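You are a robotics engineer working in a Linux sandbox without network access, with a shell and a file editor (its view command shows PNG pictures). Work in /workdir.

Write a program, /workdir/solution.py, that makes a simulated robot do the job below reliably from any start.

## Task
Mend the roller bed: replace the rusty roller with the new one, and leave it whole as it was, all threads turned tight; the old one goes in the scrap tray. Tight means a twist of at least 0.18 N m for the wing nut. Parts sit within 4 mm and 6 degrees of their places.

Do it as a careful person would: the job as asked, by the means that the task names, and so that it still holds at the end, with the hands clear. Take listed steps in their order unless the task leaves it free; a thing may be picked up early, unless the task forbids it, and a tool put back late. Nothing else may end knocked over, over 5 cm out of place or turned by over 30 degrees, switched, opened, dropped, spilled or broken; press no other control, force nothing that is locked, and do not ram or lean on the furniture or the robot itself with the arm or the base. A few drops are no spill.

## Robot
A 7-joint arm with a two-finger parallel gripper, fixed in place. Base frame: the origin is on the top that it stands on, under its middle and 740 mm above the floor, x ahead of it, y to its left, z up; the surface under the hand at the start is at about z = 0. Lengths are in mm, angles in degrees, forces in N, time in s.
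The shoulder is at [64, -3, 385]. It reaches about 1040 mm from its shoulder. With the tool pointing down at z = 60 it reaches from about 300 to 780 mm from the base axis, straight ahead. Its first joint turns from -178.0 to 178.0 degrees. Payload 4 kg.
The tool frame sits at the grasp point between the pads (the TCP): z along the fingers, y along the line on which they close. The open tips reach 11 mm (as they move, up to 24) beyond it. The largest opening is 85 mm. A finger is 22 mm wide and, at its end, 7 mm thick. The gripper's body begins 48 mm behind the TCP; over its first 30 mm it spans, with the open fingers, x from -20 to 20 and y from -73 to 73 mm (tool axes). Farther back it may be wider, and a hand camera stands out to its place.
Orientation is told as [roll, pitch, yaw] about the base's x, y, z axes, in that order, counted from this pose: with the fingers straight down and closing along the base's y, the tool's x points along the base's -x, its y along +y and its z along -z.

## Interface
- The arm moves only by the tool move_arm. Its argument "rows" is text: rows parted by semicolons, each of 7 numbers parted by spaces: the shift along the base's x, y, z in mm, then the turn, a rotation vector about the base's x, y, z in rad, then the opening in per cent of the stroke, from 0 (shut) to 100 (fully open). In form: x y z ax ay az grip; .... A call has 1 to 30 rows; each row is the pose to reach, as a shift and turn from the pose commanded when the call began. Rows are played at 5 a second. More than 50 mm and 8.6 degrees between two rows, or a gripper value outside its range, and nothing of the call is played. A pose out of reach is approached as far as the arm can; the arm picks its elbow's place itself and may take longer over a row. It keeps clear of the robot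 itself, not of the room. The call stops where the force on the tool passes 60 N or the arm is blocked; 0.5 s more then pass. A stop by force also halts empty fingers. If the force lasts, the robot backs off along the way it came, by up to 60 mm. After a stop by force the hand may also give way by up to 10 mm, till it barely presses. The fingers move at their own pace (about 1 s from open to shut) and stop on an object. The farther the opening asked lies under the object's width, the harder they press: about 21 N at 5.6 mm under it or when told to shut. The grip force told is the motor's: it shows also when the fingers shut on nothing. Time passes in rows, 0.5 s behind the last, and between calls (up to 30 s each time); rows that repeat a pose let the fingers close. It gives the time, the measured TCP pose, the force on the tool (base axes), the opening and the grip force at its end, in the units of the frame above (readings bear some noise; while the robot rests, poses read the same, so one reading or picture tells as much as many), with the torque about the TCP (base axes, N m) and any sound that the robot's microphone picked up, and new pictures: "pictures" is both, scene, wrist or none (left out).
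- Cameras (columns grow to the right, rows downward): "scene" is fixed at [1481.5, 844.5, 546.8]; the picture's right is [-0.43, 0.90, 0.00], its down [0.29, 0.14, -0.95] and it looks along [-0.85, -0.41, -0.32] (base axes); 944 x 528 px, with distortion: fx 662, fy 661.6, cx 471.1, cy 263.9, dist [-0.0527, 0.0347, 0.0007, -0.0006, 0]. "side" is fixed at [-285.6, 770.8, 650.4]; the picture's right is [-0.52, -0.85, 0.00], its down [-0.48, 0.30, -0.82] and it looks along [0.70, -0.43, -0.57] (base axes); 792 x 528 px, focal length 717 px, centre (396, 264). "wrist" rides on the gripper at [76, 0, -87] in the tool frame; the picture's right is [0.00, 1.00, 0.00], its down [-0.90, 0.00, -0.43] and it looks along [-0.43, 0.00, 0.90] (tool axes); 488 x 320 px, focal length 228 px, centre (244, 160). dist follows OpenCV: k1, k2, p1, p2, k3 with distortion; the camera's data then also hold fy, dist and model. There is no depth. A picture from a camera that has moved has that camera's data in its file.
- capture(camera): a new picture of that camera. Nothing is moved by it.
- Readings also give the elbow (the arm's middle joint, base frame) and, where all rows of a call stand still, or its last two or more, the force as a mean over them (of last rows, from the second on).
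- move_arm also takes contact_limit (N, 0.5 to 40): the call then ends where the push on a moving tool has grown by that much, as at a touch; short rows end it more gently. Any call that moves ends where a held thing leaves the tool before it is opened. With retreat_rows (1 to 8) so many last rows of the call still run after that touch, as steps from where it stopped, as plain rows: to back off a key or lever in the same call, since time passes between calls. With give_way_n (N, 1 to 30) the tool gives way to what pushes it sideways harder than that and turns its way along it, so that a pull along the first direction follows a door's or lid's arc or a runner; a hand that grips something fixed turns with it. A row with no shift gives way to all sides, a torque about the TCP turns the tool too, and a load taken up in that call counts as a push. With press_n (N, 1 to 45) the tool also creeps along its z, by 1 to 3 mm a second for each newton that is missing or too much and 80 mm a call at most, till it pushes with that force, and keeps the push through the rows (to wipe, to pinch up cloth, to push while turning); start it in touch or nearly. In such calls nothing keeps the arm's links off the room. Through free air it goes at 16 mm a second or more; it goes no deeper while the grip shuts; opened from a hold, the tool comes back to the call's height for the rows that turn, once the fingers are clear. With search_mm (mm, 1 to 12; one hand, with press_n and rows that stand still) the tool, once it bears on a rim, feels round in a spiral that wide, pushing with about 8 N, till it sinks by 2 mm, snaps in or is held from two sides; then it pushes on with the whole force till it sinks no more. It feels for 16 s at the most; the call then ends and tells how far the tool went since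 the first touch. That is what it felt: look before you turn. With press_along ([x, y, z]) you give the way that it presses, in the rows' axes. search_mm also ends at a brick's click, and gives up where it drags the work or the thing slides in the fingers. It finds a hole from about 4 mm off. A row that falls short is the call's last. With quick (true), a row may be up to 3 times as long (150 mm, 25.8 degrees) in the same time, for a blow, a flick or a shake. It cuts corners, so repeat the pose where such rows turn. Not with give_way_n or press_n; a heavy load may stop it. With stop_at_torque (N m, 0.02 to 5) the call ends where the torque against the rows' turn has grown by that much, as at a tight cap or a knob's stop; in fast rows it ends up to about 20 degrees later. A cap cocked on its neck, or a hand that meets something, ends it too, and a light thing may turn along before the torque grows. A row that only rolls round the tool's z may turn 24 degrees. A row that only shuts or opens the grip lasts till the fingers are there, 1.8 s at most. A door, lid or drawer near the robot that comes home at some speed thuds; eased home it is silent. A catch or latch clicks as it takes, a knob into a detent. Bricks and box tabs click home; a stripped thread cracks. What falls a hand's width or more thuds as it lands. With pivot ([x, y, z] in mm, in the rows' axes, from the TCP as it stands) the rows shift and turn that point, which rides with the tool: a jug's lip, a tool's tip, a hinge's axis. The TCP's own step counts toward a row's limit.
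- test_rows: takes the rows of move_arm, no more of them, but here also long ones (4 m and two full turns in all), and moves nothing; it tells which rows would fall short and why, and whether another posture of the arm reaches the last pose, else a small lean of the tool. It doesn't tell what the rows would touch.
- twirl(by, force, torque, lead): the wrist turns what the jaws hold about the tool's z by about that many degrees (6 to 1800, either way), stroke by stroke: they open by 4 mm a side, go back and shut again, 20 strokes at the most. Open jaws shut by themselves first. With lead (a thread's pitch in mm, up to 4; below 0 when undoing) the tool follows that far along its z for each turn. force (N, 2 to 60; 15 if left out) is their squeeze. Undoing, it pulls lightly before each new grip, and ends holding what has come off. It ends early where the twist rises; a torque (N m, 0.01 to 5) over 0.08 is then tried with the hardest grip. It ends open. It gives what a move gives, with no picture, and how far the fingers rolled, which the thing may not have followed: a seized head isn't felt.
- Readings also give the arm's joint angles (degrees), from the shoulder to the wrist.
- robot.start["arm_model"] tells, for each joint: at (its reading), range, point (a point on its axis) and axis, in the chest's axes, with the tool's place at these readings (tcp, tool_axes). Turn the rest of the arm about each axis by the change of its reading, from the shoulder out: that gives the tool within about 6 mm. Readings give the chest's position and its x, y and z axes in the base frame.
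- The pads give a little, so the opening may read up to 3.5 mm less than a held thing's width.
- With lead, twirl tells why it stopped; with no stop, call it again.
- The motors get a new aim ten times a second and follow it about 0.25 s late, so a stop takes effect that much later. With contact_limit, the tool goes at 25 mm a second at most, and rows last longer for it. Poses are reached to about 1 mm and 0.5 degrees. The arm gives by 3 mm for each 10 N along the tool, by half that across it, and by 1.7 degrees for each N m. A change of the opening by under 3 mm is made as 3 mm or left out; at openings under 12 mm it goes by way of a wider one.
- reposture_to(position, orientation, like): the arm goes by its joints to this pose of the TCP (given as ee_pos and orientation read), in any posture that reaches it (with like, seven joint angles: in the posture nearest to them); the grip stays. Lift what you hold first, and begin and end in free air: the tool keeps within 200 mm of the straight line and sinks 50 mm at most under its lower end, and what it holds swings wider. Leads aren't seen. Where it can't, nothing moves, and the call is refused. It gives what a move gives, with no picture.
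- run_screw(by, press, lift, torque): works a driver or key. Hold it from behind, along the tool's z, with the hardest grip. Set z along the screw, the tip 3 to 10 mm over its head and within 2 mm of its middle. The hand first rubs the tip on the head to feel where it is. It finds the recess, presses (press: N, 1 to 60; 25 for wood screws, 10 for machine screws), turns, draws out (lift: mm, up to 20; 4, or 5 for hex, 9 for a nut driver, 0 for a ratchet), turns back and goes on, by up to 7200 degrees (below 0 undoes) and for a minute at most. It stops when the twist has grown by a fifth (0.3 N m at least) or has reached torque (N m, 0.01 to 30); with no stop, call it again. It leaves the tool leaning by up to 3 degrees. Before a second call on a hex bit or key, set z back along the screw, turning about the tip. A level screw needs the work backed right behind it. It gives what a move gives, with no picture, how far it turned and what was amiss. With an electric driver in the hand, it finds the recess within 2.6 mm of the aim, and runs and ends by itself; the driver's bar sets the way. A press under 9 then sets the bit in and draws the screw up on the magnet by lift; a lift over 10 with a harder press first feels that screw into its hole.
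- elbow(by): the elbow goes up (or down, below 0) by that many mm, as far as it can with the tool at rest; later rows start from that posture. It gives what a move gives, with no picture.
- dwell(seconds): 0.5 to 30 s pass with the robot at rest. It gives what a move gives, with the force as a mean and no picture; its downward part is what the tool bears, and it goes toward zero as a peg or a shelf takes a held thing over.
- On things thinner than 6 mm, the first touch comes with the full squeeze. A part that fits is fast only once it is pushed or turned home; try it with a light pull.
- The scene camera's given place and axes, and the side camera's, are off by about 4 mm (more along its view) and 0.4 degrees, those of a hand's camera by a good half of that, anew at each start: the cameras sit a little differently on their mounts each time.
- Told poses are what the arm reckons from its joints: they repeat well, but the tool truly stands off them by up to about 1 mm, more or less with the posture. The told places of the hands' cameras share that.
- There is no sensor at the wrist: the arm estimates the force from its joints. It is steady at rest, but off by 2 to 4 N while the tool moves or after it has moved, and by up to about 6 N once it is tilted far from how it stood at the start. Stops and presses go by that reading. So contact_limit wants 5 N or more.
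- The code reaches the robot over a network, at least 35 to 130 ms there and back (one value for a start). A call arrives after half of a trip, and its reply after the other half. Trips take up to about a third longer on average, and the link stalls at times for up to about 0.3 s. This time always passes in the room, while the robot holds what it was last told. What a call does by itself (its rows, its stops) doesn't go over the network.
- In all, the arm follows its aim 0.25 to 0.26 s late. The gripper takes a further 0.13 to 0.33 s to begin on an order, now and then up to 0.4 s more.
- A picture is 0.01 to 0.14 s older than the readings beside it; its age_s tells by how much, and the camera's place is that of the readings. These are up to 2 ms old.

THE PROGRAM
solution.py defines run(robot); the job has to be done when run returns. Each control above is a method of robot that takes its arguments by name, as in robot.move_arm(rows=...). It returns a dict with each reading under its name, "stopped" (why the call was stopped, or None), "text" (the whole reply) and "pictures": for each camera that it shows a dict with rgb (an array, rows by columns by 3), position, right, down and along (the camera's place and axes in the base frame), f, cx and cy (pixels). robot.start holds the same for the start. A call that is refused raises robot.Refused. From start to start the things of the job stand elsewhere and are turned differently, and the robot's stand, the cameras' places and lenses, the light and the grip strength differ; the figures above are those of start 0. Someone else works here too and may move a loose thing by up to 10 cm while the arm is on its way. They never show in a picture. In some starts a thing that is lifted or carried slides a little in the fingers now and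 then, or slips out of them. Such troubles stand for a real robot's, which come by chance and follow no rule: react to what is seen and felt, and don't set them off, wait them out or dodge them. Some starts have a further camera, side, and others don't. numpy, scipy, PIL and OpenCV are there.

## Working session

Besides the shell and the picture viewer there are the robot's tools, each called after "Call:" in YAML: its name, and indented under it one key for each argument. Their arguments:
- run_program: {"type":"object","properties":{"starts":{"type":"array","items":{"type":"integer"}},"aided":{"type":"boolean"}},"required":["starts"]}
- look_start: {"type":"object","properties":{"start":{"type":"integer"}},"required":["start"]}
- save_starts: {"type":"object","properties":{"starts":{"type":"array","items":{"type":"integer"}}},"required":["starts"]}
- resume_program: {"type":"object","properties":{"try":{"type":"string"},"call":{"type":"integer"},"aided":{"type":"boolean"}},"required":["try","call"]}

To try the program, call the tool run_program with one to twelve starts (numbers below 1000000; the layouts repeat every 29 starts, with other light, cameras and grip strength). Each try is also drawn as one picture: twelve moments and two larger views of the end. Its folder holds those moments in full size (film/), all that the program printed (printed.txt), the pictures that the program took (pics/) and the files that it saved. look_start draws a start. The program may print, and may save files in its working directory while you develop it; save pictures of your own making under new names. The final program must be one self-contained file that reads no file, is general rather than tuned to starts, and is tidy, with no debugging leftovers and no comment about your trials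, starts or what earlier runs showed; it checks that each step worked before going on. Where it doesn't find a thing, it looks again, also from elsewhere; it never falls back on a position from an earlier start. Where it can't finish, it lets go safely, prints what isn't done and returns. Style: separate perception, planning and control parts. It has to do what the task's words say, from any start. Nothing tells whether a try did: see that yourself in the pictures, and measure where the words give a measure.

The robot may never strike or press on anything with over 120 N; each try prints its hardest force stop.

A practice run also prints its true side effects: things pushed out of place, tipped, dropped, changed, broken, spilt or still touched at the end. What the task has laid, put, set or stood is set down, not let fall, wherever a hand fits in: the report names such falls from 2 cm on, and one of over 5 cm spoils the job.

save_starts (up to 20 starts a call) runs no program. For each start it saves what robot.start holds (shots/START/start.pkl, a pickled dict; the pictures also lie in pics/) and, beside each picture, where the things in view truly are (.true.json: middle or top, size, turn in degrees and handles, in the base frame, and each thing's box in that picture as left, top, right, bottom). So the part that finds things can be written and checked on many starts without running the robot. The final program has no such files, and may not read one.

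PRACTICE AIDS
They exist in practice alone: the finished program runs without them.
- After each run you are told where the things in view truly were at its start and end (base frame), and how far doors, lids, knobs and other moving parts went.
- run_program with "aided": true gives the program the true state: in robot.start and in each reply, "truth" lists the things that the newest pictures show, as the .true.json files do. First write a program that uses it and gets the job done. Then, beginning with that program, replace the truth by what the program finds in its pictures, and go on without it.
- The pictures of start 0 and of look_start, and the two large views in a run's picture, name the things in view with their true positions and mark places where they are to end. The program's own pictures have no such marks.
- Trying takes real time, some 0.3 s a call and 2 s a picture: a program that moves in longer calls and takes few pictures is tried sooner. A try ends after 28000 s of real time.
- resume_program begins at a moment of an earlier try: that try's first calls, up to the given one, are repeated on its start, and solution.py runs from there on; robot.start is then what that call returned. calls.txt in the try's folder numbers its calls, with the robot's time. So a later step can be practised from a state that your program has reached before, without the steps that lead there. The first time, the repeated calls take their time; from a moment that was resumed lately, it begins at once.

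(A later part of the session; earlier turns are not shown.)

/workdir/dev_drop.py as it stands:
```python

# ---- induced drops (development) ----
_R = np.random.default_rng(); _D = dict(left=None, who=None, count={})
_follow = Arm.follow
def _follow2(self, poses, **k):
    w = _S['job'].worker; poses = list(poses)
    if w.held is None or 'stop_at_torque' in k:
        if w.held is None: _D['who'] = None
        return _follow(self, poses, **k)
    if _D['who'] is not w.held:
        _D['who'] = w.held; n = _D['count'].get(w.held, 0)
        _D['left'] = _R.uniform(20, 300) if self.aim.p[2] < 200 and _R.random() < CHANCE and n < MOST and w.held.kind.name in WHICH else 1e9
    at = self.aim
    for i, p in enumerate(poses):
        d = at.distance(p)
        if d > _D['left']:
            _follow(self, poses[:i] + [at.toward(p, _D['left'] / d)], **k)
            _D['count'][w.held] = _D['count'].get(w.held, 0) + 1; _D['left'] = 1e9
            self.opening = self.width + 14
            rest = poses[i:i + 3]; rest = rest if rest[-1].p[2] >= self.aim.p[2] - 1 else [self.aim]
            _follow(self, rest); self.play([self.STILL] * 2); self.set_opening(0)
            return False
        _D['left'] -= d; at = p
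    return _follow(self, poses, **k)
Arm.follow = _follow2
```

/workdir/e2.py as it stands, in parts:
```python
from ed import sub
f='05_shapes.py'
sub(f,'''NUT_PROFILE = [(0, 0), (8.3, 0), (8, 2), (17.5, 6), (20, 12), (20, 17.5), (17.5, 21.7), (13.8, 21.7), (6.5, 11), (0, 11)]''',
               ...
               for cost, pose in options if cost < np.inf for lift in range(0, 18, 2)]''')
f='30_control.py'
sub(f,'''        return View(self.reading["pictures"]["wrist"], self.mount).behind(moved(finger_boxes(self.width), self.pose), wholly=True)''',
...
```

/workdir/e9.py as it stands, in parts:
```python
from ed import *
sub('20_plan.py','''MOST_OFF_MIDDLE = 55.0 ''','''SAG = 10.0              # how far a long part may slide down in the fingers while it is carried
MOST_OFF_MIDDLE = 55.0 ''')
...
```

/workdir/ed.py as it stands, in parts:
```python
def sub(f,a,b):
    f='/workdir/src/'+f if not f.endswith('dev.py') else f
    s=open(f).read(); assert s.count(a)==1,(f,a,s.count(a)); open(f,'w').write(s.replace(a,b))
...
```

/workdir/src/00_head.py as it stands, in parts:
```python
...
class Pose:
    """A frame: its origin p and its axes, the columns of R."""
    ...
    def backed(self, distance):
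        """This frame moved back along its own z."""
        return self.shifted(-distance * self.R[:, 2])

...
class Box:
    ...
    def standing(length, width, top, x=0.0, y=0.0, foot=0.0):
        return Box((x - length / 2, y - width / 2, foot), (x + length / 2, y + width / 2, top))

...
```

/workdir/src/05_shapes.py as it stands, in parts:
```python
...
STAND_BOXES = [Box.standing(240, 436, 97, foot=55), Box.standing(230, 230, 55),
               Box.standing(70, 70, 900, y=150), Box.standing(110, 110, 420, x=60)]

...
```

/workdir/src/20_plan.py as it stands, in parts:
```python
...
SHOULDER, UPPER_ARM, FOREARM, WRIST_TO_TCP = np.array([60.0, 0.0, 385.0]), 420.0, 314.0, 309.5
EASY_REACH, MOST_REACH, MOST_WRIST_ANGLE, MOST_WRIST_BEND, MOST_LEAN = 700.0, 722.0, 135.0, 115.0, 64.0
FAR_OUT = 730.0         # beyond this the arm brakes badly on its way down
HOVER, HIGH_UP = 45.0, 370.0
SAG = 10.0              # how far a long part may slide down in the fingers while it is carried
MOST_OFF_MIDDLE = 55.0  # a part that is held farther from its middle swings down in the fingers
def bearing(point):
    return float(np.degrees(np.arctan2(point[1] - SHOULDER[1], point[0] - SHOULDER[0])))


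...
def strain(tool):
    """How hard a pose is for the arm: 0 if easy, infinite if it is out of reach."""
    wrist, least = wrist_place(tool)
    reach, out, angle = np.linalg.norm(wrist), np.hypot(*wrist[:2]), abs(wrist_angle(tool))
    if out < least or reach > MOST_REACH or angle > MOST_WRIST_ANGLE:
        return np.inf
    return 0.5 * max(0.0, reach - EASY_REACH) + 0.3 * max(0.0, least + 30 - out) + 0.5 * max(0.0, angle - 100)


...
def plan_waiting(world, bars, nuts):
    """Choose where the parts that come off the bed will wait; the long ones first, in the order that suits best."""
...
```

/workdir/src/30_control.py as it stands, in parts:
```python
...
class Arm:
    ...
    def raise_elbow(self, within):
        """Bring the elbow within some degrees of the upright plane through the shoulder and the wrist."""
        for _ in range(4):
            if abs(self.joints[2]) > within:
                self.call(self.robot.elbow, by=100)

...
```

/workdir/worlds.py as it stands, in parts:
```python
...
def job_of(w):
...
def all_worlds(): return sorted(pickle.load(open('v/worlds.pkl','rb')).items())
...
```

View /workdir/runs/062_start222/film.png

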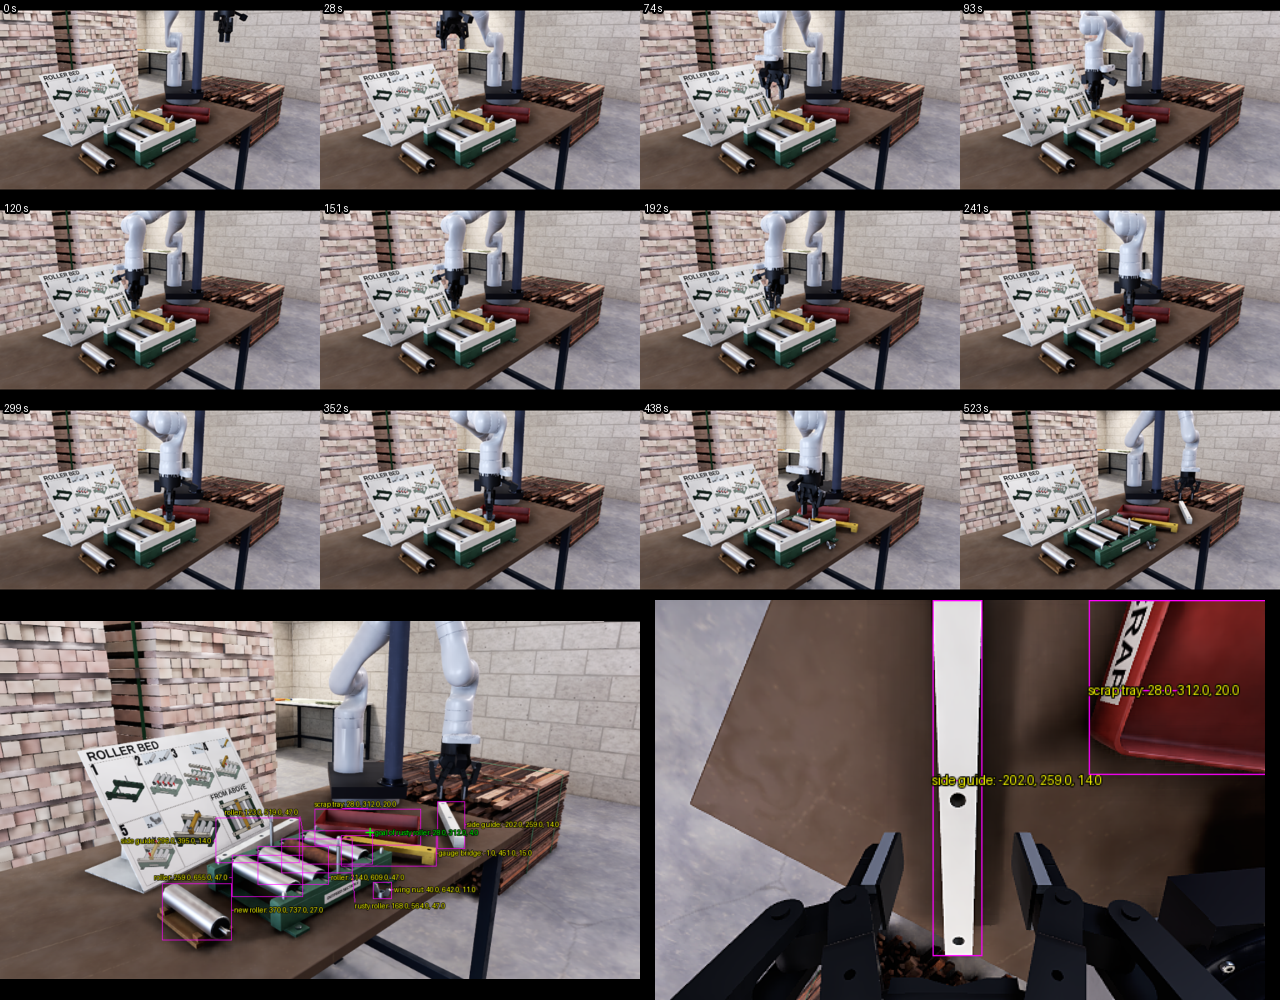

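```bash
cd /workdir; grep -n "^#23[0-9]\|^#24[0-9]" runs/062_start222/all.txt | cut -c1-75,125-260 | tail -22; cat t37.py; cat worlds.py | head -60
```

```text
231:#230 t442.1 [124.4 653.4  82.8][-179.9   -0.    44.9] aim [124.3 653.4 , -0.06, 0.06] w 42.5 [ 73.  70. -30.  53.  32.  63. -55.] 
232:#231 t443.5 [124.9 653.2  82.5][180.    0.1  44.9] aim [124.3 653.4  83 0.02, 0.12] w 24.0 [ 73.  70. -30.  53.  32.  63. -55.] 
233:#232 t444.3 [124.8 653.4  82.4][-179.9   -0.    44.9] aim [124.3 653.4 08, 0.07, 0.12] w 24.0 [ 73.  70. -30.  53.  32.  63. -55.] 
234:#233 t448.1 [123.8 653.9 162.2][-179.9   -0.    44.9] aim [124.3 653.4 06, -0.14, -0.05] w 24.0 [ 73.  64. -31.  51.  29.  71. -54.] 
235:#234 t448.9 [124.2 653.7 162.1][-179.9   -0.    44.9] aim [124.3 653.4 05, -0.17, -0.09] w 24.0 [ 73.  64. -31.  51.  29.  71. -54.] 
236:#235 t449.9 [124.6 653.6 172.3][-179.9   -0.    44.9] aim [124.3 653.4 12, 0.04, -0.04] w 24.0 [ 73.  64. -32.  51.  30.  72. -54.] 
237:#236 t456.6 [-192.3  265.2  172.4][179.8   0.1  81.3] aim [124.3 653.5 T [0.1, 0.16, 0.05] w 24.0 [ 99.  40. -50. 119.  46.  43. -97.] 
238:#237 t457.4 [-200.8  258.2  172.3][179.8   0.1  82.7] aim [-192.1  265.0] T [0.04, 0.01, 0.01] w 24.0 [101.  40. -50. 118.  46.  43. -98.] 
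239:#238 t458.3 [-200.8  258.1  172.1][179.8   0.2  82.7] aim [-200.9  257. T [0.01, 0.03, 0.02] w 24.0 [101.  40. -50. 118.  46.  43. -98.] 
240:#239 t459.2 [-200.8  258.2  172.1][179.8   0.2  82.7] aim [-200.9  257. T [-0.01, 0.01, 0.03] w 24.0 [101.  40. -50. 118.  46.  43. -98.] 
241:#240 t460.1 [-200.8  258.2  172.1][179.8   0.2  82.7] aim [-200.9  257. T [0.0, 0.01, 0.02] w 24.0 [101.  40. -50. 118.  46.  43. -98.] 
242:#241 t461.0 [-200.8  258.2  172.1][179.8   0.2  82.7] aim [-200.9  257. T [0.01, 0.01, 0.03] w 24.0 [101.  40. -50. 118.  46.  43. -98.] 
243:#242 t462.4 [-201.4  257.5   73.8][179.9   0.2  82.7] aim [-200.9  257.T [-0.06, 0.05, 0.09] w 24.0 [ 111.   50.  -34.  121.   63.   29. -112.] 
244:#243 t464.3 [-200.9  257.5   74.2][179.8   0.2  82.7] aim [-201.   257.T [-0.24, -0.13, 0.05] w 24.0 [124.  45. -15. 122.  36.  18. -87.] 
245:#244 t466.1 [-201.2  258.    74.7][179.8   0.2  82.7] aim [-201.   257.T [-0.11, -0.1, 0.03] w 24.0 [132.  44.  -4. 122.  12.  15. -64.] 
246:#245 t466.9 [-201.2  258.    74.6][179.8   0.2  82.7] aim [-201.   257.T [-0.12, -0.11, 0.02] w 24.0 [132.  44.  -4. 122.  12.  15. -64.] 
247:#246 t467.8 [-201.2  258.3   69.3][179.8   0.2  82.7] aim [-201.   257. T [0.08, 0.15, 0.16] w 24.0 [132.  45.  -4. 122.  12.  14. -64.] 
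248:#247 t470.5 [-201.4  258.7   28.7][180.    0.1  82.7] aim [-201.3  257. T [-0.36, 0.17, 0.03] w 24.0 [133.  51.  -2. 121.  12.   8. -64.] stopped in row 2: the force on the tool changed by as much a
249:#248 t471.3 [-201.1  257.8   29.2][179.9   0.1  82.7] aim [-201.3  257.] T [0.05, 0.22, 0.06] w 24.0 [134.  51.  -2. 122.  12.   8. -64.] 
250:#249 t472.5 [-201.2  258.1   28.9][180.    0.   82.7] aim [-201.3  257..3] T [0.1, 0.24, 0.05] w 33.5 [134.  51.  -2. 122.  12.   8. -64.] 
from worlds import *
ims=[];names=[]
for s,w in all_worlds()[int(sys.argv[1])::2]:
    job=job_of(w); w=job.world; t0=time.time()
    try: plan_waiting(w,job.guides+[job.bridge],job.nuts)
    except Trouble: print(s,'NO ROOM'); continue
    t=time.time()-t0; out=''; paths=[]
    order=sorted(job.nuts,key=lambda n:job.frame.local(n.seat.p)[1])+[job.bridge]+job.guides
    for th in order:
        q=job.frame.inverse()@th.parking; e=min(b.points()[:,1].min() for b in moved(th.kind.boxes,q))+200
        out+='|%4.0f %4.0f %3.0f%s'%(q.p[0],q.p[1],wrap(q.yaw,180),' e%.0f'%e if e<70 else '')
        g=plan_grip(w,th,lambda h:plan_setting(w,th,h,th.parking)[0]); pose=plan_setting(w,th,g.hold,th.parking)[1]
        if pose is None: out+=' NOSET'
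        else:
            a=g.tool.raised(27 if th.kind is NUT else free_height(w,th,th.pose))
            try:
                legs=plan_route(w,th,a,(pose@g.hold.inverse()).raised(HOVER),hand_boxes(th.kind.width)+moved(th.kind.boxes,g.hold))
                paths.append([a.p]+[p.p for l in legs for p in l]); z=max(p[2] for p in paths[-1]); out+=' Z%.0f'%z if z>185 else ''
            except Blocked: out+=' BLOCKED'
        th.pose=th.parking
    if len(sys.argv)>2: print('%3d'%s,out,round(t,1))
    ims.append(plot(job,[b for th in order for b in th.boxes],paths)); names.append(s)
mont.mont(ims,6,330,'v/a%s.png'%sys.argv[1],names)
from lib import *
import re,sys
np.set_printoptions(precision=0,suppress=True,linewidth=200)
KINDS={k.name:k for k in (LEAFLET,TRAY,NEW_ROLLER,REST)}
def build():
    W=pickle.load(open('v/worlds.pkl','rb')) if os.path.exists('v/worlds.pkl') else {}
    for d in sorted(glob.glob('runs/0[2-9]*_start*/looks.pkl'))[::-1]:
        run=d.split('/')[1]; s=int(run.split('start')[1])
        if s in W or run<'025': continue
        log=open('runs/%s/log.txt'%run).read(); m=re.search(r'> remove wing nut #(\d+)',log)
        if not m or 'mount' not in log: continue
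        f=lambda t:np.array([float(v) for v in t.split()])
        P=lambda m:Pose(f(m[0]),Rotation.from_euler('xyz',f(m[1]),degrees=True).as_matrix())
        L=looks(run); ns=[n for n in sorted(L) if n<=int(m.group(1))]
        bed=P(re.search(r'= \[([^\]]*)\]\[([^\]]*)\] mount',log).groups())
        vs=[lview(L[n],mount=L[ns[-1]]['mount']) for n in ns[1:6]]
        th={}
        for k in list(KINDS)+['rusty roller']:
            m=re.search(r'    %s \[([^\]]*)\]\[([^\]]*)\] ->'%k,log)
            if m: p=P(m.groups()); th[k]=(p.p,p.R)
        W[s]=dict(bed=(bed.p,bed.R),things=th,bare=Bench(vs,bed).bare,run=run)
    pickle.dump(W,open('v/worlds.pkl','wb'))
def job_of(w):
    job=Job.__new__(Job); job.world=World(); bed=Pose(*w['bed'])
    import lib
    lib.find_rusty_slot=lambda v,b:32.0*np.sign(b.local(w['things']['rusty roller'][0])[0])
    job.find_around_bed=lambda v,k,needed:Thing(k,Pose(*w['things'][k.name])) if k.name in w['things'] else None
    job.take_stock(None,bed)
    b=Bench.__new__(Bench); b.corner=bed.p[:2]-b.REACH; b.bare=w['bare']; b.top=np.zeros(b.bare.shape,np.uint8)
    cv2.fillConvexPoly(b.top,cv2.convexHull(np.concatenate(blobs(b.bare,300)).astype(np.int32)),1)
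    b.edge=b.distance_map(b.top); job.world.bench=b
    job.frame=bed if bed.local(job.tray.pose.p)[0]>0 else bed.turned('z',180)
    return job
def all_worlds(): return sorted(pickle.load(open('v/worlds.pkl','rb')).items())
def plot(job,extra=[],paths=[]):
    w=job.world; X,Y=np.meshgrid(np.arange(-560,560,2),np.arange(500,-260,-2)); P=job.frame(np.stack([X,Y,0*X],-1))
    im=np.full((380,560,3),255,np.uint8); c=w.bench.cells(P)
    im[read(w.bench.top,c)>0]=(225,225,225); im[read(w.bench.bare.astype(np.uint8),c)>0]=(200,235,200)
    f=lambda P:((job.frame.local(P)[:,:2]*(1,-1)+(560,500))/2).astype(np.int32)
    cv2.line(im,(0,350),(560,350),(0,0,0))
    for b in w.boxes(): cv2.polylines(im,[cv2.convexHull(f(b.points()))],True,(90,90,90))
    for b in extra: cv2.polylines(im,[cv2.convexHull(f(b.points()))],True,(0,0,255),2)
    for p in paths: cv2.polylines(im,[f(np.array(p))],False,(255,0,0),1)
    for r in (262,720): cv2.circle(im,tuple(f(SHOULDER[None])[0].tolist()),r//2,(255,180,120))
    return im
if __name__=='__main__': build(); print([(s,s%29) for s,_ in all_worlds()])
```

```bash
cd /workdir; cat > t68.py <<'E'
from worlds import *
seen=set()
for s,w in all_worlds():
    job=job_of(w); W=job.world
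    key=tuple(np.round(W.bed.p[:2]/30))
    if key in seen: continue
    seen.add(key)
    b=lambda p:'%4.0f/%3.0f'%(bearing(p),np.hypot(*(p-SHOULDER)[:2]))
    out=' '.join(b(p) for p in (W.bed.p,job.tray.pose.p,Pose(*w['things']['new roller']).p))
    if max(abs(bearing(p)) for p in (W.bed.p,job.tray.pose.p,Pose(*w['things']['new roller']).p))<70: continue
    try: plan_waiting(W,job.guides+[job.bridge],job.nuts); out+=' | '+' '.join(b(t.parking.p) for t in job.guides+[job.bridge]+job.nuts)
    except Trouble: out+=' NO ROOM'
    print('%3d'%s,out)
E
python3 worlds.py >/dev/null; time python3 t68.py; grep -h "robot's body\|robot itself" runs/0[3-6]*/all.txt | wc -l; grep -l "robot's body\|robot itself" runs/0[3-6]*/all.txt
```

```text
  0   44/544   77/308   30/719 |   29/408   64/439   17/692   31/222   59/612
  1   57/521   60/829   71/306 |   87/424   47/792   70/680   42/560   74/805
  6   59/472   62/794   76/261 |   73/716   99/392   78/577   41/408   84/567
  8   62/375   64/778   88/460 |   76/599   56/572  118/366   41/432   87/389
 15   61/423   61/728   89/436 |   78/573   49/811  109/390   41/358   84/580
 17   62/569   82/828   47/367 |   87/709   34/307   82/546   50/643   77/382
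 19   77/601   96/314   67/801 |   59/460  135/367   93/476   67/474   92/635
 25   37/549   74/316   25/740 |    5/698   52/406   21/377   18/529   48/635
0
real	2m31.052s
user	2m29.927s
sys	0m3.173s
```

```bash
cd /workdir; cat > e10.py <<'E'
from ed import *
sub('05_shapes.py',"Box.standing(70, 70, 900, y=150)","Box.standing(70, 70, 900, -60, 170)")
sub('20_plan.py',"HOVER, HIGH_UP = 45.0, 370.0\n","MAST_BEARING = 103.0    # beyond this the stand's mast is in the way of the upper arm\nHOVER, HIGH_UP = 45.0, 370.0\n")
sub('20_plan.py',"""    return 0.5 * max(0.0, reach - EASY_REACH) + 0.3 * max(0.0, least + 30 - out) + 0.5 * max(0.0, angle - 100)
""","""    return (0.5 * max(0.0, reach - EASY_REACH) + 0.3 * max(0.0, least + 30 - out) + 0.5 * max(0.0, angle - 100)
            + 20 * max(0.0, bearing(wrist + SHOULDER) - MAST_BEARING))
""")
sub('30_control.py',"""            if abs(self.joints[2]) > within:
""","""            if abs(self.joints[2]) > within and bearing(self.aim.backed(WRIST_TO_TCP).p) < MAST_BEARING + 3:
""")
E
PYTHONPATH=. python3 e10.py; sed -i 's/    if key in seen: continue/    if key in seen or (len(sys.argv)>1 and str(s) not in sys.argv[1:]): continue/' t68.py; time python3 t68.py 1 6 8 15 17 19 0 25
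```

```text
  0   44/544   77/308   30/719 |   29/408   64/439   17/692   31/222   59/612
  1   57/521   60/829   71/306 |   87/424   47/792   70/680   42/560   74/805
  6   59/472   62/794   76/261 |   73/716   99/392   78/577   41/408   84/567
  8   62/375   64/778   88/460 |   76/599   56/572   49/704   41/432   87/389
 15   61/423   61/728   89/436 |  102/426   49/811   76/602   41/358   83/581
 17   62/569   82/828   47/367 |   87/709   34/307   82/546   50/643   77/382
 19   77/601   96/314   67/801 |   53/273   93/468   60/467   58/626   92/635
 25   37/549   74/316   25/740 |    5/698   52/406   21/377   18/529   48/635
real	2m52.144s
user	2m44.783s
sys	0m3.622s
```

```bash
cd /workdir; cat build.sh drop.sh; ./build.sh dev; tail -5 solution.py
```

```text
#!/bin/bash
cd /workdir; if [ "$1" = dev ]; then cat src/*.py dev.py > solution.py; else cat src/*.py > solution.py; fi
python3 -m pyflakes solution.py 2>/dev/null; python3 -c "import ast;ast.parse(open('solution.py').read())"; wc -l solution.py
#!/bin/bash
# usage: drop.sh chance most which
./build.sh dev >/dev/null; echo "CHANCE, MOST, WHICH = $1, $2, '$3'" >> solution.py; cat dev_drop.py >> solution.py
2523 solution.py
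    _S['job'] = Job(robot)
    try: _S['job'].run()
    except Exception: print(_tb.format_exc()[-700:])
    print('; '.join(_S['ev']), 'calls', _S['n'], 't', _S['job'].arm.reading['t'])
    _pickle.dump(_S['looks'], open('looks.pkl', 'wb'))
```

Call:
run_program:
  starts: [222,251,240,247,280,269]
  aided: true

```text
start 222: the program ran to its end; ended at 1023 s after 544 calls; force stops 0; side effects: none; picture: runs/063_start222/film.png
truly, at the start (base frame, mm): roller middle [259.0, 655.0, 47.0], turned -135.0 degrees; roller middle [214.0, 609.0, 47.0], turned -135.0 degrees; new roller middle [370.0, 737.0, 27.0], turned -135.0 degrees; roller middle [123.0, 519.0, 47.0], turned -135.0 degrees; side guide middle [124.0, 654.0, 68.0], turned -135.0 degrees; side guide middle [258.0, 520.0, 68.0], turned -135.0 degrees; gauge bridge middle [191.0, 587.0, 97.0], turned -135.0 degrees; wing nut middle [124.0, 654.0, 123.0], turned -135.0 degrees; wing nut middle [258.0, 520.0, 123.0], turned -135.0 degrees; rusty roller middle [168.0, 564.0, 47.0], turned -135.0 degrees; bed scrap top [28.0, 312.0, 4.0], turned -105.0 degrees; scrap tray middle [28.0, 312.0, 20.0], turned -105.0 degrees
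truly, at the end (base frame, mm): roller middle [259.0, 655.0, 47.0], turned -135.0 degrees; roller middle [214.0, 609.0, 47.0], turned -135.0 degrees; new roller middle [168.0, 566.0, 47.0], turned -135.0 degrees; roller middle [123.0, 519.0, 47.0], turned -135.0 degrees; side guide middle [124.0, 655.0, 68.0], turned -135.0 degrees; side guide middle [259.0, 520.0, 68.0], turned -135.0 degrees; gauge bridge middle [192.0, 586.0, 97.0], turned -135.0 degrees; wing nut middle [124.0, 654.0, 123.0], turned -48.0 degrees; wing nut middle [258.0, 520.0, 123.0], turned -85.0 degrees; rusty roller middle [29.0, 313.0, 23.0], turned -105.0 degrees; bed scrap top [28.0, 312.0, 4.0], turned -105.0 degrees; scrap tray middle [28.0, 312.0, 20.0], turned -105.0 degrees
The roller bed is mended.
DROP bridge is no #333 z66; back #333; locate bridge #335; back #542 calls 545 t 1023.4

start 251: the program ran to its end; ended at 956 s after 531 calls; force stops 0; side effects: none; picture: runs/063_start251/film.png
truly, at the start (base frame, mm): roller middle [259.0, 655.0, 47.0], turned -135.0 degrees; roller middle [214.0, 609.0, 47.0], turned -135.0 degrees; new roller middle [370.0, 737.0, 27.0], turned -135.0 degrees; roller middle [123.0, 519.0, 47.0], turned -135.0 degrees; side guide middle [124.0, 654.0, 68.0], turned -135.0 degrees; side guide middle [258.0, 520.0, 68.0], turned -135.0 degrees; gauge bridge middle [191.0, 587.0, 97.0], turned -135.0 degrees; wing nut middle [124.0, 654.0, 123.0], turned -135.0 degrees; wing nut middle [258.0, 520.0, 123.0], turned -135.0 degrees; rusty roller middle [168.0, 564.0, 47.0], turned -135.0 degrees; bed scrap top [28.0, 312.0, 4.0], turned -105.0 degrees; leaflet middle [471.0, 404.0, 133.0], turned -121.0 degrees
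truly, at the end (base frame, mm): roller middle [259.0, 655.0, 47.0], turned -135.0 degrees; roller middle [214.0, 609.0, 47.0], turned -135.0 degrees; new roller middle [168.0, 565.0, 47.0], turned -135.0 degrees; roller middle [123.0, 519.0, 47.0], turned -135.0 degrees; side guide middle [124.0, 655.0, 68.0], turned -135.0 degrees; side guide middle [259.0, 521.0, 68.0], turned -135.0 degrees; gauge bridge middle [190.0, 587.0, 97.0], turned -135.0 degrees; wing nut middle [124.0, 654.0, 123.0], turned -47.0 degrees; wing nut middle [258.0, 520.0, 123.0], turned -63.0 degrees; rusty roller middle [29.0, 312.0, 23.0], turned -105.0 degrees; bed scrap top [28.0, 312.0, 4.0], turned -105.0 degrees; scrap tray middle [28.0, 312.0, 20.0], turned -105.0 degrees
The roller bed is mended.
back #529 calls 532 t 955.7

start 240: the program ran to its end; ended at 957 s after 555 calls; force stops 0; side effects: none; picture: runs/063_start240/film.png
truly, at the start (base frame, mm): roller middle [165.0, 264.0, 47.0], turned 45.0 degrees; roller middle [211.0, 310.0, 47.0], turned 45.0 degrees; new roller middle [75.0, 460.0, 19.0], turned -48.0 degrees; roller middle [301.0, 400.0, 47.0], turned 45.0 degrees; side guide middle [300.0, 265.0, 68.0], turned 45.0 degrees; side guide middle [166.0, 400.0, 68.0], turned 45.0 degrees; gauge bridge middle [233.0, 332.0, 97.0], turned 45.0 degrees; wing nut middle [300.0, 265.0, 123.0], turned 45.0 degrees; wing nut middle [166.0, 400.0, 123.0], turned 45.0 degrees; rusty roller middle [256.0, 355.0, 47.0], turned 45.0 degrees; bed scrap top [399.0, 701.0, 4.0], turned 11.0 degrees; leaflet middle [-12.0, 605.0, 133.0], turned 41.0 degrees
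truly, at the end (base frame, mm): roller middle [165.0, 264.0, 47.0], turned 45.0 degrees; roller middle [211.0, 310.0, 47.0], turned 45.0 degrees; new roller middle [255.0, 355.0, 47.0], turned 45.0 degrees; roller middle [301.0, 400.0, 47.0], turned 45.0 degrees; side guide middle [300.0, 266.0, 68.0], turned 45.0 degrees; side guide middle [166.0, 399.0, 68.0], turned 45.0 degrees; gauge bridge middle [233.0, 332.0, 97.0], turned 45.0 degrees; wing nut middle [300.0, 265.0, 123.0], turned -82.0 degrees; wing nut middle [166.0, 400.0, 123.0], turned 121.0 degrees; rusty roller middle [391.0, 700.0, 23.0], turned 11.0 degrees; bed scrap top [399.0, 701.0, 4.0], turned 11.0 degrees; leaflet middle [-12.0, 605.0, 133.0], turned 41.0 degrees
The roller bed is mended.
back #553 calls 556 t 957.5

start 247: the program ran to its end; ended at 967 s after 543 calls; force stops 0; side effects: none; picture: runs/063_start247/film.png
truly, at the start (base frame, mm): roller middle [201.0, 300.0, 47.0], turned 45.0 degrees; roller middle [246.0, 345.0, 47.0], turned 45.0 degrees; new roller middle [66.0, 435.0, 19.0], turned -23.0 degrees; roller middle [336.0, 436.0, 47.0], turned 45.0 degrees; side guide middle [336.0, 301.0, 68.0], turned 45.0 degrees; side guide middle [201.0, 435.0, 68.0], turned 45.0 degrees; gauge bridge middle [269.0, 368.0, 97.0], turned 45.0 degrees; wing nut middle [336.0, 301.0, 123.0], turned 45.0 degrees; wing nut middle [201.0, 435.0, 123.0], turned 45.0 degrees; rusty roller middle [291.0, 390.0, 47.0], turned 45.0 degrees; bed scrap top [414.0, 637.0, 4.0], turned 28.0 degrees
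truly, at the end (base frame, mm): roller middle [201.0, 300.0, 47.0], turned 45.0 degrees; roller middle [246.0, 345.0, 47.0], turned 45.0 degrees; new roller middle [291.0, 391.0, 47.0], turned 45.0 degrees; roller middle [336.0, 436.0, 47.0], turned 45.0 degrees; side guide middle [336.0, 301.0, 68.0], turned 45.0 degrees; side guide middle [202.0, 436.0, 68.0], turned 45.0 degrees; gauge bridge middle [269.0, 368.0, 97.0], turned 45.0 degrees; wing nut middle [336.0, 301.0, 123.0], turned -101.0 degrees; wing nut middle [201.0, 435.0, 123.0], turned 119.0 degrees; rusty roller middle [406.0, 633.0, 23.0], turned 28.0 degrees; bed scrap top [414.0, 637.0, 4.0], turned 28.0 degrees; leaflet middle [35.0, 671.0, 133.0], turned 45.0 degrees; scrap tray middle [414.0, 637.0, 20.0], turned 28.0 degrees
The roller bed is mended.
back #541 calls 544 t 967.2

start 280: the program ran to its end; ended at 970 s after 542 calls; force stops 0; side effects: none; picture: runs/063_start280/film.png
truly, at the start (base frame, mm): roller middle [259.0, 655.0, 47.0], turned -135.0 degrees; roller middle [214.0, 610.0, 47.0], turned -135.0 degrees; new roller middle [369.0, 737.0, 27.0], turned -135.0 degrees; roller middle [123.0, 519.0, 47.0], turned -135.0 degrees; side guide middle [124.0, 654.0, 68.0], turned -135.0 degrees; side guide middle [258.0, 520.0, 68.0], turned -135.0 degrees; gauge bridge middle [191.0, 587.0, 97.0], turned -135.0 degrees; wing nut middle [124.0, 654.0, 123.0], turned -135.0 degrees; wing nut middle [258.0, 520.0, 123.0], turned -135.0 degrees; rusty roller middle [168.0, 564.0, 47.0], turned -135.0 degrees; bed scrap top [28.0, 312.0, 4.0], turned -105.0 degrees; leaflet middle [470.0, 404.0, 133.0], turned -121.0 degrees; scrap tray middle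 [28.0, 312.0, 20.0], turned -105.0 degrees
truly, at the end (base frame, mm): roller middle [259.0, 655.0, 47.0], turned -135.0 degrees; roller middle [214.0, 610.0, 47.0], turned -135.0 degrees; new roller middle [168.0, 566.0, 47.0], turned -135.0 degrees; roller middle [123.0, 519.0, 47.0], turned -135.0 degrees; side guide middle [124.0, 655.0, 68.0], turned -135.0 degrees; side guide middle [258.0, 521.0, 68.0], turned -135.0 degrees; gauge bridge middle [190.0, 587.0, 97.0], turned -135.0 degrees; wing nut middle [124.0, 654.0, 123.0], turned -71.0 degrees; wing nut middle [258.0, 520.0, 123.0], turned -55.0 degrees; rusty roller middle [29.0, 312.0, 23.0], turned -105.0 degrees; bed scrap top [28.0, 312.0, 4.0], turned -105.0 degrees; scrap tray middle [28.0, 312.0, 20.0], turned -105.0 degrees
The roller bed is mended.
back #540 calls 543 t 969.8

start 269: the program ran to its end; ended at 999 s after 584 calls; force stops 0; side effects: none; picture: runs/063_start269/film.png
truly, at the start (base frame, mm): roller middle [165.0, 264.0, 47.0], turned 45.0 degrees; roller middle [211.0, 310.0, 47.0], turned 45.0 degrees; new roller middle [75.0, 460.0, 19.0], turned -48.0 degrees; roller middle [301.0, 400.0, 47.0], turned 45.0 degrees; side guide middle [301.0, 265.0, 68.0], turned 45.0 degrees; side guide middle [166.0, 400.0, 68.0], turned 45.0 degrees; gauge bridge middle [233.0, 332.0, 97.0], turned 45.0 degrees; wing nut middle [301.0, 265.0, 123.0], turned 45.0 degrees; wing nut middle [166.0, 400.0, 123.0], turned 45.0 degrees; rusty roller middle [256.0, 355.0, 47.0], turned 45.0 degrees; bed scrap top [399.0, 701.0, 4.0], turned 11.0 degrees
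truly, at the end (base frame, mm): roller middle [165.0, 264.0, 47.0], turned 45.0 degrees; roller middle [211.0, 310.0, 47.0], turned 45.0 degrees; new roller middle [256.0, 356.0, 47.0], turned 45.0 degrees; roller middle [301.0, 400.0, 47.0], turned 45.0 degrees; side guide middle [301.0, 266.0, 68.0], turned 45.0 degrees; side guide middle [167.0, 401.0, 68.0], turned 45.0 degrees; gauge bridge middle [235.0, 333.0, 97.0], turned 45.0 degrees; wing nut middle [301.0, 265.0, 123.0], turned 97.0 degrees; wing nut middle [166.0, 400.0, 123.0], turned 99.0 degrees; rusty roller middle [390.0, 699.0, 23.0], turned 11.0 degrees; bed scrap top [399.0, 701.0, 4.0], turned 11.0 degrees; leaflet middle [-12.0, 605.0, 133.0], turned 41.0 degrees
The roller bed is mended.
back #582 calls 585 t 998.7
```

```bash
cd /workdir; cp -r src src_v7; for k in 220 221; do cat runs/062_start$k/printed.txt | cut -c1-600; done; grep -n "DROP\|get_free\|locate\|back #\|Trouble\|Blocked\|Lost\|stand_up" runs/062_start220/log.txt | cut -c1-200 | head -50
```

```text
The roller bed is mended.
back #294; locate side guide #295; get_free side guide #304; back #318; locate side guide #320; get_free side guide #329; back #343; locate side guide #345; get_free side guide #354; back #368; locate side guide #370; get_free side guide #379; back #391; locate side guide #393; back #648 calls 651 t 1207.9
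The roller bed is mended.
back #309; back #329; back #589 calls 592 t 1004.1
131:    ! Lost('the side guide is not where it should be')
132:  ! Lost('the side guide is not where it should be')
134:> locate side guide #295
138:    > get_free side guide #304
144:      ! Lost('the side guide is not where it should be')
145:    ! Lost('the side guide is not where it should be')
146:  ! Lost('the side guide is not where it should be')
148:> locate side guide #320
152:    > get_free side guide #329
158:      ! Lost('the side guide is not where it should be')
159:    ! Lost('the side guide is not where it should be')
160:  ! Lost('the side guide is not where it should be')
162:> locate side guide #345
166:    > get_free side guide #354
172:      ! Lost('the side guide is not where it should be')
173:    ! Lost('the side guide is not where it should be')
174:  ! Lost('the side guide is not where it should be')
176:> locate side guide #370
180:    > get_free side guide #379
183:      ! Lost('the side guide is not where it should be')
184:    ! Lost('the side guide is not where it should be')
185:  ! Lost('the side guide is not where it should be')
187:> locate side guide #393
```

```bash
cd /workdir; sed -n 110,331p src/40_hand.py
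```

```text
            seen = view and search_fallen([view], kind, point, radius, *around)
            if seen and seen.quality > FAINT:
                views = [self.look_from(seen.pose.p, close, seen.pose.yaw + angle, thing) for angle in (90, 30)]
                seen = search_fallen([other for other in views if other] + [view], kind, seen.pose.p, spread, *around)
                best = seen if seen and seen.quality > best.quality else best
            if best.quality > SURE:
                break
        if best.pose is None:
            raise Trouble(f"the {kind.name} is nowhere to be seen")
        turned = best.kind.symmetric and abs(wrap(best.pose.yaw - last.yaw)) > 90
        thing.kind, thing.pose, thing.lost = best.kind, level(best.kind, best.pose.turned("z", 180 * turned)), False
        if thing.seat and self.in_seat(thing, thing.pose):
            thing.pose = thing.seat

    def locate_displaced(self, thing):
        """Find the long parts whose place a fallen thing has taken. A nut, or what is hidden, waits till its turn."""
        for other in self.world.knockable(thing):
            if not other.kind.small and Solids(thing.kind.boxes).gap(thing.pose, Solids(other.boxes)) < -4:
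                with contextlib.suppress(Trouble):
                    self.locate(other)

    @staticmethod
    def in_seat(thing, pose):
        pose = level(thing.kind, pose.turned("z", 180 * (abs(wrap(pose.yaw - thing.seat.yaw)) > 90)))
        return pose.near(thing.seat, 5 if thing.kind.round else 3.5, 4)

    def confirm(self, thing, pose, distance, angle):
        """The exact pose of a thing that lies nearly as expected, or None.

        If a search has found it just where a close look had missed it, that look is a poor one, as in glare.
        """
        seen = recheck([self.look_for(thing)], thing.kind, pose)
        if seen and seen.near(pose, distance, angle):
            return seen
        found_again, thing.missed_at = thing.missed_at and thing.pose.near(thing.missed_at, 4, 4), thing.pose
        return pose if found_again else None

    def inspect(self):
        """See how the held thing lies in the fingers. False if that is not clear; a Setback if it has tilted far."""
        kind, view = self.held.kind, self.arm.look()
        self.check_hold()
        hold = None if kind.upright else find_in_hand(view, self.arm.pose, kind, self.hold)
        before, self.hold = self.hold, hold or self.hold
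        if not kind.small and before.angle(self.hold) > 14:
            raise Setback(f"the {kind.name} has tilted in the fingers")
        return hold is not None

    # ---- taking ----

    def still_there(self, thing, grip, distance):
        """Look at a thing that is about to be taken, and correct the grip if it lies nearly as expected."""
        if thing.seated:
            return True
        seen = self.confirm(thing, grip.pose, distance, 30 if thing.kind.small else 6)
        if seen:
            grip.pose, thing.pose = seen, level(thing.kind, seen)
        return seen is not None

    def close_on(self, thing, grip):
        """Bring the hand to a grip, making sure that the thing is there, and shut the fingers; returns their width."""
        arm = self.arm
        arm.set_opening(grip.opening)
        self.travel(grip.tool.backed(HOVER))
        if not self.still_there(thing, grip, 7):
            raise Lost(thing)
        thing.tried += (grip.tool,)
        arm.move(grip.tool.backed(HOVER - 10))
        arm.feel(grip.tool, self.PUSH)
        if arm.pose.distance(grip.tool) > 3.5 or not self.still_there(thing, grip, 4):
            raise Lost(thing)
        return arm.set_opening(0)

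    def get_free(self, thing):
        """Carry or draw a thing that lies awkwardly into the open, if there is a way; it is then to be found anew."""
        arm, grip = self.arm, plan_any_grip(self.world, thing)
        end = grip and plan_freeing(self.world, thing, grip)
        if end is None:
            return
        if self.close_on(thing, grip) > 2:
            self.take_hold(thing, arm.pose.inverse() @ grip.pose)
            if not can_lift(thing, grip):
                self.feel(arm.aim.raised(3), self.PULL)
                self.feel(end.raised(3), self.PULL)
            elif self.feel(arm.aim.raised(HOVER), self.PULL):
                self.travel(end.raised(HOVER))
            self.touch_down(arm.aim.at_height(end.p[2]))
            self.release()
        raise Lost(thing)

    def take(self, thing, onward):
        """Grip a thing and lift it clear. `onward(hold)` is the cost of what is to follow."""
        grip = plan_grip(self.world, thing, onward)
        eludes = propped(thing.kind, thing.pose) and len(thing.tried) % 2
        if grip is None or eludes or under_stand(thing.kind, thing.pose):
            self.get_free(thing)
        if grip is None:
            raise Trouble(f"the hand cannot get at the {thing.kind.name}")
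        if not -3 < self.close_on(thing, grip) - thing.kind.width < 1.8:
            raise Lost(thing)
        self.take_hold(thing, self.arm.pose.inverse() @ grip.pose)
        self.inspect()
        self.lift()
        thing.tried, thing.missed_at = (), None

    def lift(self):
        thing, start = self.held, self.arm.aim
        height, thing.pose = free_height(self.world, thing, thing.pose), copy.copy(thing.pose)
        for x, y, _ in self.NUDGES:
            if self.feel(start.shifted((x, y, height)), self.PULL):
                if not self.inspect():
                    self.feel(within_reach(self.arm.aim.raised(15)), self.PULL)
                return
            self.arm.move(self.arm.aim.raised(-2))
        self.arm.feel(start, self.TOUCH)
        self.held = None
        raise Lost(thing)

    # ---- putting ----

    def let_go(self, spare=10.0):
        """Open the fingers a little and draw the hand back; returns the pose in which the thing was left."""
        pose, thing = self.held_pose, self.release()
        self.arm.set_opening(thing.kind.width + spare)
        self.arm.move(within_reach(self.arm.aim.backed(HOVER)))
        return pose

    def hover_over(self, goal, height):
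        """Bring the held thing over a goal; returns the pose, alike to the goal, that it is to take, or None."""
        _, pose = plan_setting(self.world, self.held, self.hold, goal)
        if pose:
            self.travel((pose @ self.hold.inverse()).raised(height))
        return pose

    def touch_down(self, tool):
        """Lower the hand to about a pose, till it meets something."""
        for _ in range(3):
            if self.feel(tool.raised(-4), self.TOUCH) or self.arm.pose.p[2] < tool.p[2] + 1.5:
                return

    def park(self):
        """Set the held thing down on a free place of the bench."""
        thing = self.held
        if thing.parking and Solids(thing.kind.boxes).gap(thing.parking, Solids(self.world.boxes(thing))) < 4:
            thing.parking = None
        for _ in range(4):
            thing.parking = thing.parking or plan_parking(self.world, thing, self.held_pose, [(0, self.hold)])[1]
            if thing.parking is None:
                break
            pose = self.hover_over(thing.parking, HOVER)
            if pose:
                self.inspect()
                tool = pose @ self.hold.inverse()
                self.arm.move(tool.raised(HOVER - 5))
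                self.touch_down(tool)
                self.inspect()
                if self.held_pose.p[2] < pose.p[2] + (12 if thing.kind.small else 5):
                    self.let_go()
                    return
                self.feel(tool.raised(HOVER), self.PULL)
                self.world.blocked += moved(thing.kind.boxes, thing.parking)
            thing.parking = None
        raise Trouble(f"the {thing.kind.name} could not be set down")

    def stand_up(self, thing):
        """Take a part that lies on its side, lean the hand and let the part tip onto its foot.

        If the hold or the room does not allow that, the part is laid down in the open. False if it is the room.
        """
        arm, kind = self.arm, thing.kind
        self.take(thing, lambda hold: tipping_cost(kind, hold))
        well_held = tipping_cost(kind, self.hold) < np.inf
        plan = well_held and plan_tipping(self.world, thing, self.hold)
        if not plan:
            thing.parking = None
            self.park()
            return not well_held
        place, tool = plan
        self.travel(tool.raised(HOVER))
        if kind.small:
            self.feel(tool, self.TOUCH)
        else:
            self.touch_down(tool)
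        self.release()
        thing.kind, thing.pose = kind.upright, place
        arm.set_opening(kind.width + 7)
        arm.feel(drawn_back(arm.aim).raised(2), self.PULL)
        arm.feel(within_reach(arm.aim.raised(HOVER)), self.PULL)
        self.locate(thing)
        return True

    def insert(self):
        """Lower the held part into its seat on the bed and let it go there."""
        thing = self.held
        height = above = free_height(self.world, thing, thing.seat)
        pose = self.hover_over(thing.seat, height + SAG + 3)
        if pose is None:
            raise Setback(f"the {thing.kind.name} cannot be fitted as it is held")
        self.inspect()
        first_hold = self.hold
        for x, y, yaw in self.NUDGES:
            tool = (pose @ Pose.flat(x, y, yaw)) @ self.hold.inverse()
            self.feel(tool.raised(above), self.PULL)
            self.feel(tool.raised(-4), self.PUSH)
            self.inspect()
            above = self.held_pose.p[2] - pose.p[2]
            if above < 2.5:
                thing.pose = self.let_go()
                return
            above += 4
            self.feel(self.arm.aim.raised(4), self.PULL)
            self.inspect()
            if self.hold.angle(first_hold) > 8:     # one end has caught; it needs a new grip
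                break
        self.feel(self.arm.aim.raised(max(height - above - HOVER, 0) + SAG), self.PULL)
        raise Setback(f"the {thing.kind.name} does not go into its seat")

    def see_again(self, thing):
        """Where a thing that has just been let go is seen to lie."""
        pose, quality = fit_edges([self.arm.look()], thing.kind.outline, thing.pose, (4, 4, 4, 0, 2, 2))
        if quality < 0.55:
            raise Lost(thing)
        return pose
```

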